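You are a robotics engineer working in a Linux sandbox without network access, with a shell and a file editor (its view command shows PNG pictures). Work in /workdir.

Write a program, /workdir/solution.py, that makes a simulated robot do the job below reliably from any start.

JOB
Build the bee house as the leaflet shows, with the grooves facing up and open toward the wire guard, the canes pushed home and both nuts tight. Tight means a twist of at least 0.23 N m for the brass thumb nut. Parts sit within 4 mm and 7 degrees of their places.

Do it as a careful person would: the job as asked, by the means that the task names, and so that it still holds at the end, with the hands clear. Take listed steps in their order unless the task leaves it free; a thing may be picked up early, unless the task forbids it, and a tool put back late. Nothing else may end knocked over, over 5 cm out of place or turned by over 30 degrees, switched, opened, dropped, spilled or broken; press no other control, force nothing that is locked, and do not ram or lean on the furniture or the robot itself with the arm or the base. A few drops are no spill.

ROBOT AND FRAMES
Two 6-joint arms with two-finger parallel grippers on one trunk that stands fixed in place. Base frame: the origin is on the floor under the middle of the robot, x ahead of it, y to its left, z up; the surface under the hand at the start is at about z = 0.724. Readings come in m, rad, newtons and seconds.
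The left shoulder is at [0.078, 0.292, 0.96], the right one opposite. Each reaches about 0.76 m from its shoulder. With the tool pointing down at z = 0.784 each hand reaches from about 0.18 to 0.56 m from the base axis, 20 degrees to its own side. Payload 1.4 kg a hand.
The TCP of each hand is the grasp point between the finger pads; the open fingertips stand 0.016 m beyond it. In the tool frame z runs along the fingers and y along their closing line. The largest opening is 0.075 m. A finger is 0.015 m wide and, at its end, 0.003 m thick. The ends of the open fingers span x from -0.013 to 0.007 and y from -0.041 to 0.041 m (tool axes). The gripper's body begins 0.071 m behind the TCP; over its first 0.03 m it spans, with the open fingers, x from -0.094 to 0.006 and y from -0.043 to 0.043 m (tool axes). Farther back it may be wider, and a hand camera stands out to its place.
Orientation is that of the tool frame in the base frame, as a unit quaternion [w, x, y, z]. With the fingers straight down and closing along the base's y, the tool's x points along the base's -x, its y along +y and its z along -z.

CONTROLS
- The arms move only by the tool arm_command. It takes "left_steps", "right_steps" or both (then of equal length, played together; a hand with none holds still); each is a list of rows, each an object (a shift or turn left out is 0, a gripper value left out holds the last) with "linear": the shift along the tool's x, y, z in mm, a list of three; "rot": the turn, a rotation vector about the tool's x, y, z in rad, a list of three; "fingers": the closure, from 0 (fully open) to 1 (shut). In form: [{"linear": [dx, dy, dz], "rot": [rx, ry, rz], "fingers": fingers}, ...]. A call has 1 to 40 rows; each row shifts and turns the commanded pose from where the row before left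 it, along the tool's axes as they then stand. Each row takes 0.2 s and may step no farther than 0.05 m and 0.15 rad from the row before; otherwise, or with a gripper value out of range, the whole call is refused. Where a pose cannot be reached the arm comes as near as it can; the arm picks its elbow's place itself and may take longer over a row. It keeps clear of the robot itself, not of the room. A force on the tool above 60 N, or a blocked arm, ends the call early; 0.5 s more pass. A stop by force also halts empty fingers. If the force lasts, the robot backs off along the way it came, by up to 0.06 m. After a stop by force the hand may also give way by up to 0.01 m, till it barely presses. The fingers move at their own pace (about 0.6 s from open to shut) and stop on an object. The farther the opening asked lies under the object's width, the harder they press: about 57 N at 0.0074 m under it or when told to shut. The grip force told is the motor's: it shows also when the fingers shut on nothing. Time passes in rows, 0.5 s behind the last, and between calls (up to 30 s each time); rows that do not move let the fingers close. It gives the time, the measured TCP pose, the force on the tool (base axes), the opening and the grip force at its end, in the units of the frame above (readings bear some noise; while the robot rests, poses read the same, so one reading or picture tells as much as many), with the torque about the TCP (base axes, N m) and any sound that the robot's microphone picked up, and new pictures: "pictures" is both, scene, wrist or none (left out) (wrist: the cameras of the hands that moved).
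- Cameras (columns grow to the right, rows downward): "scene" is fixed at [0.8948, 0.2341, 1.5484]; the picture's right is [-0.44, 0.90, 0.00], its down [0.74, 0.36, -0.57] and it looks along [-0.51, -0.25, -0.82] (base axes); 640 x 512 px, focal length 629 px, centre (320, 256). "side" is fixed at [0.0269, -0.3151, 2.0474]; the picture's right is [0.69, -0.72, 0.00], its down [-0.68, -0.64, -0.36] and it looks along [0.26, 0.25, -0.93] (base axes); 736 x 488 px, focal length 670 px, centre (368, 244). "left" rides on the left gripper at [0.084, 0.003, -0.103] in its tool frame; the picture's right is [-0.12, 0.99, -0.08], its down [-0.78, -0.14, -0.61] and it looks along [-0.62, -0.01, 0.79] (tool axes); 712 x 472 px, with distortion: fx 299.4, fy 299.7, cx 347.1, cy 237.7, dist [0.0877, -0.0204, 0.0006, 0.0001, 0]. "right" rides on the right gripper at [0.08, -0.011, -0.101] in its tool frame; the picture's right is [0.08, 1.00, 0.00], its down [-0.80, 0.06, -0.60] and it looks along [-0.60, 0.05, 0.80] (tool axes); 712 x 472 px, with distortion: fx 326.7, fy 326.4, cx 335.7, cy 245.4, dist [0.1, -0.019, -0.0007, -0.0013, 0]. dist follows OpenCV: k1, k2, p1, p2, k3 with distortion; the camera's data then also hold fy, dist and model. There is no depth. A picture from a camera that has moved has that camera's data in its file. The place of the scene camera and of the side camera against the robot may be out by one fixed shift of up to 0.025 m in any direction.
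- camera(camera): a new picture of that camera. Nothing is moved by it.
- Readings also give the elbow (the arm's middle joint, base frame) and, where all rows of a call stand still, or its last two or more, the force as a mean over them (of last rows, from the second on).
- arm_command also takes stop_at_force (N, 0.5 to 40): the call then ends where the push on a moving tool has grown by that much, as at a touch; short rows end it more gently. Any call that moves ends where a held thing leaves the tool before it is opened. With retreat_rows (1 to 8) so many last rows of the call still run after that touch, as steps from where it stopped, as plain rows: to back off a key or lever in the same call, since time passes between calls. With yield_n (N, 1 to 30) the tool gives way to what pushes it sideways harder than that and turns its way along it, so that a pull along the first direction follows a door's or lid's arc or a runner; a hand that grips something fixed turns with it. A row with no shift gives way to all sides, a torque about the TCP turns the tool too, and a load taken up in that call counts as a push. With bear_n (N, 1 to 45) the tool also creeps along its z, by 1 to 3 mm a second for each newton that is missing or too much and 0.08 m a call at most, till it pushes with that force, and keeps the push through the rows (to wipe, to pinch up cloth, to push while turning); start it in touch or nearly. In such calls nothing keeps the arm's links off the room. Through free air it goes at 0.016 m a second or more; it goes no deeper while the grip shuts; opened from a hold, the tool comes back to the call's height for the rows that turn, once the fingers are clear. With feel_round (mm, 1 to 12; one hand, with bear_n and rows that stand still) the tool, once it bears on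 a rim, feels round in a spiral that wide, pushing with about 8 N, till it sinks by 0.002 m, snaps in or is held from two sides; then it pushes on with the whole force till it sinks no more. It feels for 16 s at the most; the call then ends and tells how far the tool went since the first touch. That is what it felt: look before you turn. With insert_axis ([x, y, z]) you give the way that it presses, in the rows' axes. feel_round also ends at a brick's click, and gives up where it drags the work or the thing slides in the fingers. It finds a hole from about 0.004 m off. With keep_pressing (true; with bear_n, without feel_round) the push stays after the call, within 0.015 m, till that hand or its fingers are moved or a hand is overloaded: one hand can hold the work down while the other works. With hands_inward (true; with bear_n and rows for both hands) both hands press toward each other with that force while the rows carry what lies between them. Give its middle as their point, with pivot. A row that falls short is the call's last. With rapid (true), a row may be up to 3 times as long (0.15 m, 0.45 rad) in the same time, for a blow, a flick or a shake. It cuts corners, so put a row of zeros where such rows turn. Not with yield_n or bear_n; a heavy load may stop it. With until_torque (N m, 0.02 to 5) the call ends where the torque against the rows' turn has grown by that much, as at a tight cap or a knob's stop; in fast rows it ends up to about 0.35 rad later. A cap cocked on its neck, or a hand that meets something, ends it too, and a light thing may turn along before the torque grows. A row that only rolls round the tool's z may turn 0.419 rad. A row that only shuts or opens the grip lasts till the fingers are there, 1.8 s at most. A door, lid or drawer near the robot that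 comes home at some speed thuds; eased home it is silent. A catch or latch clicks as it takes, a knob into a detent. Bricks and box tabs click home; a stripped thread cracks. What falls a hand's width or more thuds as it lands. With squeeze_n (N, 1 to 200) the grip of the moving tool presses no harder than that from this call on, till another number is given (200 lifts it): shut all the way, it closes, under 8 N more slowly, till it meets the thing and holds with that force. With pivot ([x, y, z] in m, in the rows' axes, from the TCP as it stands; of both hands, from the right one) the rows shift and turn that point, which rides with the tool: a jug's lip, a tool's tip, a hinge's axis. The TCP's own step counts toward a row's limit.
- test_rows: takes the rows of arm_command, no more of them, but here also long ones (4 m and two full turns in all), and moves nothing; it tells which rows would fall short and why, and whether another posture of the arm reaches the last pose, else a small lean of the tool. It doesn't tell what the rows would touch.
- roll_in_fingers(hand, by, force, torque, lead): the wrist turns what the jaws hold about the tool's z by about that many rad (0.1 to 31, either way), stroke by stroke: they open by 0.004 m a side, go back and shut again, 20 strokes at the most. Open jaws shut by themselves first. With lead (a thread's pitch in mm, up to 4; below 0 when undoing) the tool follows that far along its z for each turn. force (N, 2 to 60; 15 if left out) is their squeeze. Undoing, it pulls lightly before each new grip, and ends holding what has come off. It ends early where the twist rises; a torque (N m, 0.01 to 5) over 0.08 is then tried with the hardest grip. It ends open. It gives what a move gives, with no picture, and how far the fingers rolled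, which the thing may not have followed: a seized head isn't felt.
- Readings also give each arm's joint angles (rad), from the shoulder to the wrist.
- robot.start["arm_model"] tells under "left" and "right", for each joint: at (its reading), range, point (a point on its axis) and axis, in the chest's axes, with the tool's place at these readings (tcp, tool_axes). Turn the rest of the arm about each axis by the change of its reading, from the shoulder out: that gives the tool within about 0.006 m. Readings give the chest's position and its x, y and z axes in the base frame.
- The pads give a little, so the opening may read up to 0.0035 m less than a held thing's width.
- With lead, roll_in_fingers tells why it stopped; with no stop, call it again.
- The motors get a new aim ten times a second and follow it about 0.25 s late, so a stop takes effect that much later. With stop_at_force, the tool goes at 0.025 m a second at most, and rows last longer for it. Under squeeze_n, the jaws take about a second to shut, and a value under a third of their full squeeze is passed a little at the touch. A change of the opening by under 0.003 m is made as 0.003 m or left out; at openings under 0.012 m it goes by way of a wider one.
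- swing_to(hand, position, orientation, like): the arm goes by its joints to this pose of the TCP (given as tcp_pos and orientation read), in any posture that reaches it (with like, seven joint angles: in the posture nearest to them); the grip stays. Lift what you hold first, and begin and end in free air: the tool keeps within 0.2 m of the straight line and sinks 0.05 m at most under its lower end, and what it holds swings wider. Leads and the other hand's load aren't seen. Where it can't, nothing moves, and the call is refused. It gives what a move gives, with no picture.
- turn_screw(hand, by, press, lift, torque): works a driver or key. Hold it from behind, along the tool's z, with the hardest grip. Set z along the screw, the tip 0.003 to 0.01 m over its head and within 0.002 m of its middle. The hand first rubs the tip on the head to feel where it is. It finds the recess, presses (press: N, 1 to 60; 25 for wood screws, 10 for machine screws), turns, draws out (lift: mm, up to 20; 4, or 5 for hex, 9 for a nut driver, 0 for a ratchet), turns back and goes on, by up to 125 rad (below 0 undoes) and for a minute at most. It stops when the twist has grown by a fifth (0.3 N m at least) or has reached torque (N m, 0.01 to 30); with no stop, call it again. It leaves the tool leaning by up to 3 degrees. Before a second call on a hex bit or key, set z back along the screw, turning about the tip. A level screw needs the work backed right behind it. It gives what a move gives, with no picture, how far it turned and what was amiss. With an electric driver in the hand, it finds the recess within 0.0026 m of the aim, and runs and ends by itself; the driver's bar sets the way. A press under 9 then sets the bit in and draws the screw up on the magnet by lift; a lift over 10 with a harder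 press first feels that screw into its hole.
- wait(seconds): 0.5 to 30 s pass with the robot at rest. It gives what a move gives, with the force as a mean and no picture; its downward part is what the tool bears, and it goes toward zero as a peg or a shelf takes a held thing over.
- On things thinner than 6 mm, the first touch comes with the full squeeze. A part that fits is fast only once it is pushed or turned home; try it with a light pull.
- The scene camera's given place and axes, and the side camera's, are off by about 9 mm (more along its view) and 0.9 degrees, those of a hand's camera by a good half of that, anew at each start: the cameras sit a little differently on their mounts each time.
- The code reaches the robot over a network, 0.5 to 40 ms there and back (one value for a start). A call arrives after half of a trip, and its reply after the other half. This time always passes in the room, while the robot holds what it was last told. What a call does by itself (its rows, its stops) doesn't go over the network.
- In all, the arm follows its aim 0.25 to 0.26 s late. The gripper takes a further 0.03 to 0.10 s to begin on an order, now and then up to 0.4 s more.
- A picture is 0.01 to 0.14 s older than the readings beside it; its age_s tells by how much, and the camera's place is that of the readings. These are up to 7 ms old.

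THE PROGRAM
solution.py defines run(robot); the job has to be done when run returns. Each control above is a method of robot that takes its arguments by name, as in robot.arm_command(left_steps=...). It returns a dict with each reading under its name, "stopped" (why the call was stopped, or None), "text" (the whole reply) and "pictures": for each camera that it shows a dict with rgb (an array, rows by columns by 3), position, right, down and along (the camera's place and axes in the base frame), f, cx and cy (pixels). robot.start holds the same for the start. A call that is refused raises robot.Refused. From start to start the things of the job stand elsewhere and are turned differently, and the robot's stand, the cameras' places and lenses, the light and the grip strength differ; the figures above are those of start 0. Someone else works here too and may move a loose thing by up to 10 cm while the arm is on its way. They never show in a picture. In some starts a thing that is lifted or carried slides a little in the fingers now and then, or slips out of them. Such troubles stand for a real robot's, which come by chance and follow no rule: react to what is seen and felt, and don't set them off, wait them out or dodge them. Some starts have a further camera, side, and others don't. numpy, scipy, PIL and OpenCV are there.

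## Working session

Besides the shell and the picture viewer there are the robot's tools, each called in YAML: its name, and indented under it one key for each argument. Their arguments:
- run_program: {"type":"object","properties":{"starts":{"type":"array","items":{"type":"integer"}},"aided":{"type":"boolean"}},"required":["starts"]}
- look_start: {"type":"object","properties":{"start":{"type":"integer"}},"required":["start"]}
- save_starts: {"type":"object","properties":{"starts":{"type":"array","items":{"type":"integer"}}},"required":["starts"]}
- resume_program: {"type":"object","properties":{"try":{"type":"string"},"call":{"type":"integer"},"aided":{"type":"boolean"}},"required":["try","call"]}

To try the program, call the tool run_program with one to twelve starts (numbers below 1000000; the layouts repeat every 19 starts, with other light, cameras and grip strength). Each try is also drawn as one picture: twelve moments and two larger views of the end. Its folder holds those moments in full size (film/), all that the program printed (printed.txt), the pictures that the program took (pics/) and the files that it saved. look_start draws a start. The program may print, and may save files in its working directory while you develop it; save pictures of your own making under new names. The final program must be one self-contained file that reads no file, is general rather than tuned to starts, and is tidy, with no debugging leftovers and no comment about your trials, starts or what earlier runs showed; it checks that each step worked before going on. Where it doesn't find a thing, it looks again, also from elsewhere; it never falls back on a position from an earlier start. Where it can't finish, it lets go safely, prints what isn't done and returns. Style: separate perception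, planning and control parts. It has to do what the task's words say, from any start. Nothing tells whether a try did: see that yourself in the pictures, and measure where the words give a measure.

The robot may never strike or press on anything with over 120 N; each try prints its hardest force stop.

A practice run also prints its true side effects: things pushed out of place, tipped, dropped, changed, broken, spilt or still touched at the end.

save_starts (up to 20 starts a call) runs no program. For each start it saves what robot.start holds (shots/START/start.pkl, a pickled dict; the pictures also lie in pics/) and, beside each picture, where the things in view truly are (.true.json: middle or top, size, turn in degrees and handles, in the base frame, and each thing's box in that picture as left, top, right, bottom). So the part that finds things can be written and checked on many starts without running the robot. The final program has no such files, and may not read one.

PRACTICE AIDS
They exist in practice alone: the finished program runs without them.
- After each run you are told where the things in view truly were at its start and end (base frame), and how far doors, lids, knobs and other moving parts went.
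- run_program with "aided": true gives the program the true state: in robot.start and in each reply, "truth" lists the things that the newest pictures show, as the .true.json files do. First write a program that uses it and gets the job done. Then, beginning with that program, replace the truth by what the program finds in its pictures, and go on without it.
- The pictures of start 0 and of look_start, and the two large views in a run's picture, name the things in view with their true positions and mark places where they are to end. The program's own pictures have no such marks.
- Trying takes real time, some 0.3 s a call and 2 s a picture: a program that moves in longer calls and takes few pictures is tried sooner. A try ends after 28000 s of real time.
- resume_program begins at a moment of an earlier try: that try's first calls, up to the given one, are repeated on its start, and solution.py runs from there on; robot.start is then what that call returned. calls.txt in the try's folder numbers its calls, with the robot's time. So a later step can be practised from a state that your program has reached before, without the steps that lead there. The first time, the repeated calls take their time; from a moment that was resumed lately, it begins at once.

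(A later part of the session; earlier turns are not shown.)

```bash
cd /workdir && cat src/20_shapes.py && cat src/10_geometry.py | head -220
```

```text
# =============================================================================
# Shapes: the parts of the kit and the gripper
# =============================================================================

CORNERS = np.array(list(itertools.product((0, 1), repeat=3)))
ENDS = [1, 2]
FACES = [(0, 1, 3, 2), (4, 6, 7, 5), (0, 4, 5, 1), (2, 3, 7, 6), (0, 2, 6, 4), (1, 5, 7, 3)]


def corners(low, high):
    return np.where(CORNERS, high, low).astype(float)


def face_planes(solids):
    """The outward planes of solids that are given by their eight corners."""
    faces = solids[..., FACES, :]
    normal = unit(np.cross(faces[..., 2, :] - faces[..., 0, :], faces[..., 3, :] - faces[..., 1, :]))
    middle = faces.mean(-2)
    normal *= np.sign(dot(normal, middle - solids.mean(-2, keepdims=True)))[..., None]
    return np.concatenate([normal, -dot(normal, middle)[..., None]], -1)


class Shape:
    """What a part looks like and where it is solid, in a frame under its middle with x toward its back.

    Each edge sample has a point, a tangent, the normals of the faces that meet there, the direction
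    of its darker side, a radius if it is the outline of a round bar, its length and a weight.
    """

    EDGE = np.dtype([(name, float, 3) for name in ("point", "tangent", "face", "other", "dark")]
                    + [(name, float) for name in ("radius", "length", "weight")])

    def __init__(self, name, level, symmetry=1, hue=(0, 0)):
        self.name, self.level, self.symmetry, self.hue = name, level, symmetry, hue
        self.rests = [np.eye(4)]
        self.edges = np.zeros(0, self.EDGE)
        self.boxes = np.zeros((0, 2, 3))
        self.solids = np.zeros((0, 8, 3))

    def add(self, points, **fields):
        edges = np.zeros(len(points), self.EDGE)
        edges["point"] = points
        for name, value in fields.items():
            edges[name] = value
        self.edges = np.concatenate([self.edges, edges])

    def line(self, start, end, face=0.0, other=0.0, dark=0.0, radius=0.0, weight=1.0):
        start, end = np.array(start, float), np.array(end, float)
        length = norm(end - start)
        count = int(np.ceil(length / 3.7))
        points = start + np.outer((np.arange(count) + 0.5) / count, end - start)
        self.add(points, tangent=unit(end - start), face=face, other=other, dark=dark, radius=radius,
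                 length=length / count, weight=weight)

    def ring(self, centre, radius, face, hole=True, weight=1.0):
        angles = np.linspace(0, 2 * np.pi, 16, endpoint=False)
        across = np.roll(face, 1)
        outward = np.outer(np.cos(angles), across) + np.outer(np.sin(angles), np.cross(face, across))
        self.add(centre + radius * outward, tangent=np.cross(face, outward), face=face,
                 other=0.0 if hole else outward, dark=-outward * hole, length=radius * np.pi / 8, weight=weight)

    def pit(self, x0, x1, y0, y1, z, open_front=False):
        self.line((x0, y0, z), (x1, y0, z), Z, dark=Y)
        self.line((x0, y1, z), (x1, y1, z), Z, dark=-Y)
        self.line((x1, y0, z), (x1, y1, z), Z, dark=-X)
        if not open_front:
            self.line((x0, y0, z), (x0, y1, z), Z, dark=X)

    def bulk(self, low, high, round_axes=0.0):
        middle, half = np.add(low, high) / 2, np.subtract(high, low) / 2 * (1 - 0.3 * np.asarray(round_axes))
        self.boxes = np.concatenate([self.boxes, [[low, high]]])
        self.solids = np.concatenate([self.solids, [corners(middle - half, middle + half)]])

    def box(self, low, high, foot=0.4):
        self.bulk(low, high)
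        points = corners(low, high)
        for i, j in itertools.combinations(range(8), 2):
            shared = np.flatnonzero(CORNERS[i] == CORNERS[j])
            weight = foot if CORNERS[j, 2] == 0 else 1.0
            if len(shared) == 2 and weight:
                face, other = (np.eye(3)[axis] * (2 * CORNERS[i, axis] - 1) for axis in shared)
                self.line(points[i], points[j], face, other, weight=weight)

    def bar(self, start, end, radius, weight=1.0):
        across = 1 - np.abs(unit(np.subtract(end, start)))
        self.bulk(start - radius * across, end + radius * across, across)
        for side in (-1, 1):
            self.line(start, end, radius=side * radius, weight=weight)

    def may_lie(self, *leans):
        """Adds the poses in which the shape rests when it has fallen: on both its ends, then leaning so."""
        for turn in [pose(tilt=90), pose(tilt=-90), *pose(lean=np.array(leans))]:
            points = transform(turn, corners(*self.bounds))
            self.rests.append(shift(*-points.mean(0)[:2], -points[:, 2].min()) @ turn)

    @cached_property
    def bounds(self):
        return np.array([self.boxes[:, 0].min(0), self.boxes[:, 1].max(0)])

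    @cached_property
    def planes(self):
        return face_planes(self.solids)

    @cached_property
    def weight(self):
        """In newtons, if it is made of wood."""
        return 6e-6 * np.diff(self.boxes, axis=1).prod(-1).sum()

    @cached_property
    def half_turn(self):
        """The move that turns the shape round within its own outline."""
        return pose(self.bounds[:, 0].sum(), yaw=180)


DECK, DOWEL_TOP, THREAD_TOP, ROD_TOP, ROD_X, ROD_Y = 26.0, 96.0, 120.0, 126.0, 25.0, 34.5
SIDE_SLOT, FRONT_SLOT, BACK_SLOT = 69.0, -64.0, 58.0
SLOT_DEPTH, STACK_TOP, WALL_TOP, BORE_Y, BORE_Z, BORE_DEPTH = 14.0, 98.0, 102.0, 12.4, 12.0, 94.0


def floor_shape():
    shape = Shape("floor", DECK)
    shape.box((-78, -83, 0), (71, 83, DECK))
    for y in (-SIDE_SLOT, 0, SIDE_SLOT):
        shape.pit(-50.3, 50.3, y - 4.3, y + 4.3, DECK)
    for x in (FRONT_SLOT, BACK_SLOT):
        shape.pit(x - 4.3, x + 4.3, -73.3, 73.3, DECK)
    for y in (-ROD_Y, ROD_Y):
        shape.bar((-ROD_X, y, DECK), (-ROD_X, y, DOWEL_TOP - 2), 2.95)
        shape.bar((ROD_X, y, DECK), (ROD_X, y, ROD_TOP - 24), 2.5)
        shape.bar((ROD_X, y, ROD_TOP - 24), (ROD_X, y, THREAD_TOP), 2.9)
        shape.bar((ROD_X, y, THREAD_TOP), (ROD_X, y, ROD_TOP), 2.4)
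    return shape


def layer_shape(name, height, grooves=(), hue=(0, 0)):
    shape = Shape(name, height, hue=hue)
    shape.box((-49.9, -22.45, 0), (49.9, 22.45, height))
    shape.may_lie(90, -90, *[180] * bool(grooves))
    for x in (-ROD_X, ROD_X):
        shape.ring((x, 0, height), 3.4, Z, weight=2.0)
        shape.ring((x, 0, 0), 3.4, -Z, weight=2.0)
    for (inner, outer, end), side in itertools.product(grooves, (-1, 1)):
        shape.pit(-49.9, end, *sorted((side * inner, side * outer)), height, open_front=True)
    if grooves:
        point = shape.edges["point"]
        gaps = [(np.abs(point[:, 1]) > inner - 1) & (np.abs(point[:, 1]) < outer + 1) for inner, outer, _ in grooves]
        shape.edges = shape.edges[~(np.any(gaps, 0) & (point[:, 0] < -49.8) & (point[:, 2] == height))]
    return shape


def wall_shape(name, half_length, wired=False):
    shape = Shape(name, 90.0, symmetry=2)
    shape.box((-half_length, -3.85, 0.2), (half_length, 3.85, 89.8), foot=1.0)
    if wired:
        for side in (-1, 1):
            shape.line((-63, 4 * side, 81), (63, 4 * side, 81), side * Y)
            for x in (-64, 64):
                shape.line((x, 4 * side, 20), (x, 4 * side, 80), side * Y)
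    return shape


def cane_shape():
    shape = Shape("cane", 0.0, symmetry=2, hue=(-1.0, 0.9))
    shape.bar((-49, 0, 0), (49, 0, 0), 6.0)
    for end in (-1, 1):
        shape.ring((end * 49.5, 0, 0), 5.9, end * X, hole=False, weight=0.7)
        shape.ring((end * 50, 0, 0), 4.0, end * X)
    return shape


def roof_shape():
    shape = Shape("roof", 12.0, hue=(0.8, -0.3))
    shape.box((-81.9, -82, 0), (70.1, 82, 12))
    shape.box((-81.4, -8.6, 12), (69.4, 8.6, 26.2))
    for y in (-ROD_Y, ROD_Y):
        shape.ring((ROD_X, y, 12), 3.4, Z, weight=4.0)
    return shape


def nut_shape():
    shape = Shape("nut", 26.2, symmetry=0, hue=(0, 0.5))
    shape.bar((0, 0, 0), (0, 0, 15.8), 7.3)
    shape.bar((0, 0, 15.8), (0, 0, 26.2), 11.8)
    shape.ring((0, 0, 26.2), 11.7, Z, hole=False)
    shape.ring((0, 0, 26.2), 3.15, Z, weight=2.0)
    shape.ring((0, 0, 15.8), 11.8, -Z, hole=False, weight=0.4)
    shape.ring((0, 0, 0), 7.3, -Z, hole=False)
    shape.ring((0, 0, 0), 3.15, -Z, weight=2.0)
    shape.may_lie(180)
    return shape


def plate_shape(name, half_length, half_width, height):
    shape = Shape(name, height, symmetry=2)
    shape.box((-half_length, -half_width, 0), (half_length, half_width, height))
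    return shape


RACK_SLOTS, RACK_BOTTOM, CANE_HEIGHT = (-56.0, -28.0, 0.0, 28.0, 56.0), 5.7, 12.0


def loaded_rack_shape():
    shape = plate_shape("loaded wall rack", 82, 68, 20)
    shape.level = RACK_BOTTOM + 90
    for y, half_length in zip(RACK_SLOTS, (49.5, 72.7, 49.5, 72.7, 49.5)):
        shape.box((-half_length, y - 3.85, 20), (half_length, y + 3.85, shape.level))
    return shape


def stand_shape():
    """A leaflet stand from behind, with its frame in the left end of its foot."""
    shape = Shape("leaflet stand", 3.0)
    shape.line((-95, 84, 3), (-95, -80, 3), Z, dark=-X)
    shape.line((-95, 84, 3), (85, 84, 3), Z, dark=Y)
    shape.line((-80, 1, 3), (60, 1, 3), Z, weight=0.5)
    shape.bulk((-95, -337, 0), (95, 84, 3))
    board = corners((91, -337, 0), (97, 84, 310)) - 180 * np.outer(CORNERS[:, 2], X)
    gussets = corners((-85, -255, 0), (93, 3, 215)) + np.outer(CORNERS[:, 2] * (52 - 175 * CORNERS[:, 0]), X)
    shape.solids = np.concatenate([shape.solids, [board, gussets]])
    return shape


FLOOR, ROOF, CANE, NUT, STAND = floor_shape(), roof_shape(), cane_shape(), nut_shape(), stand_shape()
PALE_TRAY = layer_shape("pale tray", 16.0, [(8.15, 16.9, 40.1)])
DARK_TRAY = layer_shape("dark tray", 16.0, [(6.15, 10.85, 40.6), (14.15, 18.85, 40.6)])
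BLOCK = layer_shape("cane block", 24.0, hue=(-1.0, 0))
SHORT_WALL, LONG_WALL = wall_shape("short wall", 49.6), wall_shape("long wall", 72.7)
GUARD = wall_shape("wire guard", 72.7, wired=True)
WALLS = SHORT_WALL, LONG_WALL, GUARD
WALL_RACK, LOADED_RACK = plate_shape("wall rack", 82, 68, 20), loaded_rack_shape()
CANE_RACK = plate_shape("cane rack", 30, 70, 1)


def gripper_solids(width):
    """The fingers and the body of the gripper in the tool frame."""
    sections = [(16, -8, 5.5, 3.5), (-13, -31, 7, 8.5), (-43, -66, 7, 21.5), (-57, -93, 7, 26.5), (-72, -94, 7, 26.5)]
    rims = np.array([[(x, thickness * side, z) for x in (far, near) for side in (0, 1)]
                     for z, far, near, thickness in sections])
    finger = np.stack([rims[1:], rims[:-1]], 2).reshape(-1, 8, 3) + width / 2 * Y
    return np.concatenate([finger, finger * [1, -1, 1], [corners((-94, -44, -100), (7, 44, -70))]])


NO_SOLIDS = np.zeros((0, 8, 3))
WRIST_SOLIDS = np.array([corners((6, -16, -150), (85, 16, -106)), corners((-76, -30, -200), (6, 30, -100))])
CAMERA_SOLID = corners((-17, -14, -30), (17, 14, 2))
LINK_SOLIDS = {2: np.array([corners((0, -32, -5), (245, 32, 92))]),
               3: np.array([corners((-35, -46, -35), (105, 46, 40)), corners((32, -32, 35), (109, 32, 92))])}
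CHEST_SOLID = corners((-100, -430, 792), (166, 430, 864))
SHOULDER_SOLIDS = np.array([corners((5, y - 55, 864), (120, y + 55, 1000)) for y in (300, -300)])


class Part(Placed):
    """A thing in the room, with its pose as last seen."""

    def __init__(self, shape, frame):
        super().__init__(frame)
        self.shape = shape
        self.direction_proof, self.failed_grasps = 0.0, []

    @property
    def solids(self):
        return transform(self.pose, self.shape.solids)

    @property
    def edges(self):
        edges = self.shape.edges.copy()
        edges["point"] = transform(self.pose, edges["point"])
        for name in ("tangent", "face", "other", "dark"):
            edges[name] = rotate(self.pose, edges[name])
        return edges

    @property
    def planes(self):
        return self.shape.planes @ inverse(self.pose)

    @property
    def middle(self):
        return transform(self.pose, self.shape.bounds.mean(0))

    @property
    def face(self):
        """Which of its shape's resting poses the part is nearest to; 0 is upright."""
        return int(np.argmax([rest[2, :3] @ self.pose[2, :3] for rest in self.shape.rests]))

    def covers(self, points, margin=0.0):
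        """Which points lie within the part's outline, seen along its z."""
        local, (low, high) = transform(inverse(self.pose), points)[..., :2], self.shape.bounds[:, :2]
        return ((local > low - margin) & (local < high + margin)).all(-1)

    def overlaps(self, others):
        spots = transform(self.pose, np.outer([-0.6, 0, 0.6], X * self.shape.bounds[1, 0]))
        return any(other.covers(spots, 5).any() for other in others)


def solids_of(things, *left_out):
    return np.concatenate([NO_SOLIDS] + [thing.solids for thing in things if thing not in left_out])


def lying(shape, rest):
    """A shape as it looks in one of its fallen poses."""
    edges = Part(shape, rest).edges
    upper = (np.maximum(edges["face"], edges["other"])[:, 2] > 0.5) | (edges["radius"] != 0)
    turned = Shape(shape.name, np.median(edges["point"][upper & (np.abs(edges["tangent"][:, 2]) < 0.1), 2]), hue=shape.hue)
    turned.edges = edges
    return turned


def assembly(base, parts):
    """The shape of a part together with those that it carries."""
    if parts == [base]:
        return base.shape
    parts = [Part(part.shape, inverse(base.pose) @ part.pose) for part in parts]
    roofed = any(part.shape is ROOF for part in parts)
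    shape = Shape(base.shape.name, WALL_TOP + ROOF.level if roofed else base.shape.level)
    shape.edges, shape.solids = np.concatenate([part.edges for part in parts]), solids_of(parts)
    shape.boxes = base.shape.boxes
    return shape
"""Builds the bee house of the leaflet with two arms and their wrist cameras.

Lengths are in millimetres, poses are 4 x 4 matrices in the base frame, joint
angles are in radians and all other angles in degrees.
"""
import contextlib
import copy
import itertools
from dataclasses import dataclass
from functools import cached_property

import cv2
import numpy as np
from scipy import ndimage
from scipy.spatial import ConvexHull
from scipy.spatial.transform import Rotation


# =============================================================================
# Geometry: poses and the kinematics of the arms
# =============================================================================

X, Y, Z = np.eye(3)
DOWN = np.diag([-1.0, 1.0, -1.0, 1.0])


def rigid(rotation, position):
    rotation, position = np.asarray(rotation, float), np.asarray(position, float)
    result = np.zeros(np.broadcast_shapes(rotation.shape[:-2], position.shape[:-1]) + (4, 4))
    result[..., :3, :3], result[..., :3, 3], result[..., 3, 3] = rotation, position, 1.0
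    return result


def shift(x=0.0, y=0.0, z=0.0):
    return rigid(np.eye(3), np.stack(np.broadcast_arrays(x, y, z), -1))


def spin(axis, radians):
    """Rotation about the x (0), y (1) or z (2) axis."""
    result = np.zeros(np.shape(radians) + (4, 4))
    i, j = (axis + 1) % 3, (axis + 2) % 3
    result[..., axis, axis] = result[..., 3, 3] = 1.0
    result[..., i, i] = result[..., j, j] = np.cos(radians)
    result[..., j, i], result[..., i, j] = np.sin(radians), -np.sin(radians)
    return result


def pose(x=0.0, y=0.0, z=0.0, yaw=0.0, tilt=0.0, lean=0.0):
    """A pose that is turned about z, leans about its x and has its nose tilted up."""
    return shift(x, y, z) @ spin(2, np.radians(yaw)) @ spin(0, np.radians(lean)) @ spin(1, -np.radians(tilt))


def coordinates(frame):
    """The six arguments of pose() that give this pose."""
    yaw = np.arctan2(-frame[..., 0, 1], frame[..., 1, 1])
    tilt = np.arctan2(frame[..., 2, 0], frame[..., 2, 2])
    lean = np.arcsin(np.clip(frame[..., 2, 1], -1, 1))
    return np.concatenate([frame[..., :3, 3], np.degrees(np.stack([yaw, tilt, lean], -1))], -1)


def inverse(frame):
    back = np.swapaxes(frame[..., :3, :3], -1, -2)
    return rigid(back, -(back @ frame[..., :3, 3:])[..., 0])


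def rotate(frame, vectors):
    return np.asarray(vectors, float) @ np.swapaxes(frame[..., :3, :3], -1, -2)


def transform(frame, points):
    points = np.asarray(points, float)
    origin = frame[..., :3, 3] if points.ndim == 1 else frame[..., None, :3, 3]
    return rotate(frame, points) + origin


def twist(step):
    """The pose given by a shift and a rotation vector."""
    return rigid(Rotation.from_rotvec(step[..., 3:]).as_matrix(), step[..., :3])


def untwist(frame):
    return np.concatenate([frame[..., :3, 3], Rotation.from_matrix(frame[..., :3, :3]).as_rotvec()], -1)


def norm(vectors):
    return np.linalg.norm(vectors, axis=-1)


def unit(vectors):
    return vectors / np.maximum(norm(vectors), 1e-9)[..., None]


def dot(a, b):
    return np.sum(a * b, axis=-1)


def wrap(degrees):
    return (degrees + 180.0) % 360.0 - 180.0


def straight(start, end, step=10.0):
    """Poses along the straight way from one pose to another, both included."""
    move = untwist(inverse(start) @ end)
    count = int(max(norm(move[:3]), 200 * norm(move[3:])) / step) + 2
    return start @ twist(np.outer(np.linspace(0, 1, count), move))


class Placed:
    """Something with a pose; while it is attached to a parent, it moves with it."""

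    def __init__(self, frame):
        self.local, self.parent = frame, None

    @property
    def pose(self):
        return self.parent.pose @ self.local if self.parent else self.local

    @pose.setter
    def pose(self, frame):
        self.local = inverse(self.parent.pose) @ frame if self.parent else frame

    def attach(self, parent):
        frame, self.parent = self.pose, parent
        self.pose = twist(untwist(frame))


class Kinematics:
    """One arm: what its joint readings mean, and where its tool truly is for them."""

    LOW = np.array([-2.583, -1.535, 0.035, -1.535, 0.035, -2.059])
    HIGH = np.array([3.019, 2.059, 3.054, 1.535, 3.106, 2.059])
    UPPER_ARM, FOREARM, WRIST, HAND = 264.0, (245.0, 60.0), 74.0, (166.3, -44.0)
    TOOL_AXES = spin(1, np.pi / 2)
    # The errors, six of each: joint offsets, joint sag per N m, twist of the shoulder, twist of the camera.
    USUAL = np.r_[0, 0.003, -0.007, 0, 0, 0, 0, 0.0007, 0.0013, 0.013, 0.023, 0, 0, 0, 0, 0, -0.013, 0, np.zeros(6)]
    SPREAD = np.r_[0.02, 0.012, 0.012, 0.05, 0.04, 0.05, 1e-6, 0.0005, 0.0005, 0.003, 0.005, 1e-6,
                   4, 4, 4, 0.007, 0.008, 1e-6, 4, 4, 4, 0.006, 0.006, 0.006]

    def __init__(self, side):
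        self.sign = 1 if side == "right" else -1
        self.base = np.array([60.0, -300.0 * self.sign, 960.0])
        self.errors = self.USUAL.copy()
        self.bracket = np.eye(4)

    def links(self, joints):
        """The frames of the six joints and of the tool."""
        q, sign = np.moveaxis(joints, -1, 0), self.sign
        steps = [shift(*self.base) @ spin(2, sign * q[0]),
                 shift(20) @ spin(1, q[1]),
                 shift(z=self.UPPER_ARM) @ spin(1, q[2] - np.pi / 2),
                 shift(self.FOREARM[0], 0, self.FOREARM[1]) @ spin(1, q[3]),
                 shift(self.WRIST) @ spin(2, sign * (np.pi / 2 - q[4])),
                 spin(0, sign * q[5]),
                 shift(self.HAND[0], 0, self.HAND[1]) @ self.TOOL_AXES]
        return list(itertools.accumulate(steps, np.matmul))

    def nominal_tool(self, joints):
        return self.links(joints)[-1]

    def nominal_joints(self, tool):
        """Joint angles for a tool pose, with the elbow up; the arm is stretched where it is too far."""
        wrist = transform(tool, [self.HAND[1], 0, -self.HAND[0]]) - self.base
        azimuth = np.arctan2(wrist[..., 1], wrist[..., 0])
        local = spin(2, -azimuth) @ tool
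        sweep = np.arcsin(np.clip(local[..., 1, 2], -1, 1))
        pitch = np.arctan2(-local[..., 2, 2], local[..., 0, 2])
        reach = norm(wrist[..., :2]) - 20 - self.WRIST * np.cos(pitch)
        height = wrist[..., 2] + self.WRIST * np.sin(pitch)
        upper, fore = self.UPPER_ARM, np.hypot(*self.FOREARM)
        bend = np.arccos(np.clip((reach ** 2 + height ** 2 - upper ** 2 - fore ** 2) / (2 * upper * fore), -1, 0.999))
        shoulder = np.arctan2(reach, height) - np.arctan2(fore * np.sin(bend), upper + fore * np.cos(bend))
        elbow = bend + np.arctan2(self.FOREARM[1], self.FOREARM[0])
        rest = spin(2, -sweep) @ spin(1, -pitch) @ local @ self.TOOL_AXES.T
        roll = np.arctan2(rest[..., 2, 1], rest[..., 1, 1])
        return np.stack([self.sign * azimuth, shoulder, elbow, pitch - shoulder - elbow + np.pi / 2,
                         np.pi / 2 - self.sign * sweep, self.sign * roll], -1)

    def gravity(self, joints):
        """The torque of the arm's weight at each joint (N m)."""
        links = self.links(joints)
        masses = [(1, 1.47, (0, 0, 132)), (2, 0.98, (122, 0, 30)), (3, 0.47, (37, 0, 0)), (5, 1.0, (50, 0, -3))]
        axes = [(2, self.sign), (1, 1), (1, 1), (1, 1), (2, -self.sign), (0, self.sign)]
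        torques = []
        for joint, (axis, sign) in enumerate(axes):
            lever = sum(mass * (transform(links[link], centre) - links[joint][..., :3, 3])
                        for link, mass, centre in masses if link >= joint)
            torques.append(sign * dot(links[joint][..., :3, axis], np.cross(lever, -0.00981 * Z)))
        return np.stack(torques, -1)

    def torques(self, joints, force):
        """The torque at each joint (N m) that makes the fingertips push with a force."""
        nudged = joints[..., None, :] + np.r_[np.zeros((1, 6)), 1e-3 * np.eye(6)]
        tips = transform(self.nominal_tool(nudged), 12 * Z)
        return (tips[..., 1:, :] - tips[..., :1, :]) @ force

    def joint_error(self, joints, errors):
        return errors[..., :6] + errors[..., 6:12] * self.gravity(joints)

    def seat(self, errors):
        return shift(*self.base) @ twist(errors[..., 12:18]) @ shift(*-self.base)

    def tool(self, joints, errors=None):
        errors = self.errors if errors is None else errors
        return self.seat(errors) @ self.nominal_tool(joints + self.joint_error(joints, errors))

    def mount(self, errors=None):
        """The camera's pose in the tool frame."""
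        errors = self.errors if errors is None else errors
        return rigid(np.eye(3), errors[..., 18:21]) @ self.bracket @ twist(errors[..., 18:] * [0, 0, 0, 1, 1, 1])

    def joints(self, tool):
        """The joint readings at which the tool truly has this pose."""
        true = self.nominal_joints(inverse(self.seat(self.errors)) @ tool)
        return true - self.joint_error(true - self.errors[:6], self.errors)

    def margin(self, joints):
        """The least distance of any joint from its limit or of the elbow from straight (rad)."""
        room = np.minimum(joints - self.LOW, self.HIGH - joints).min(-1)
        return np.minimum(room, 0.5 * (joints[..., 2] - 0.45))
```

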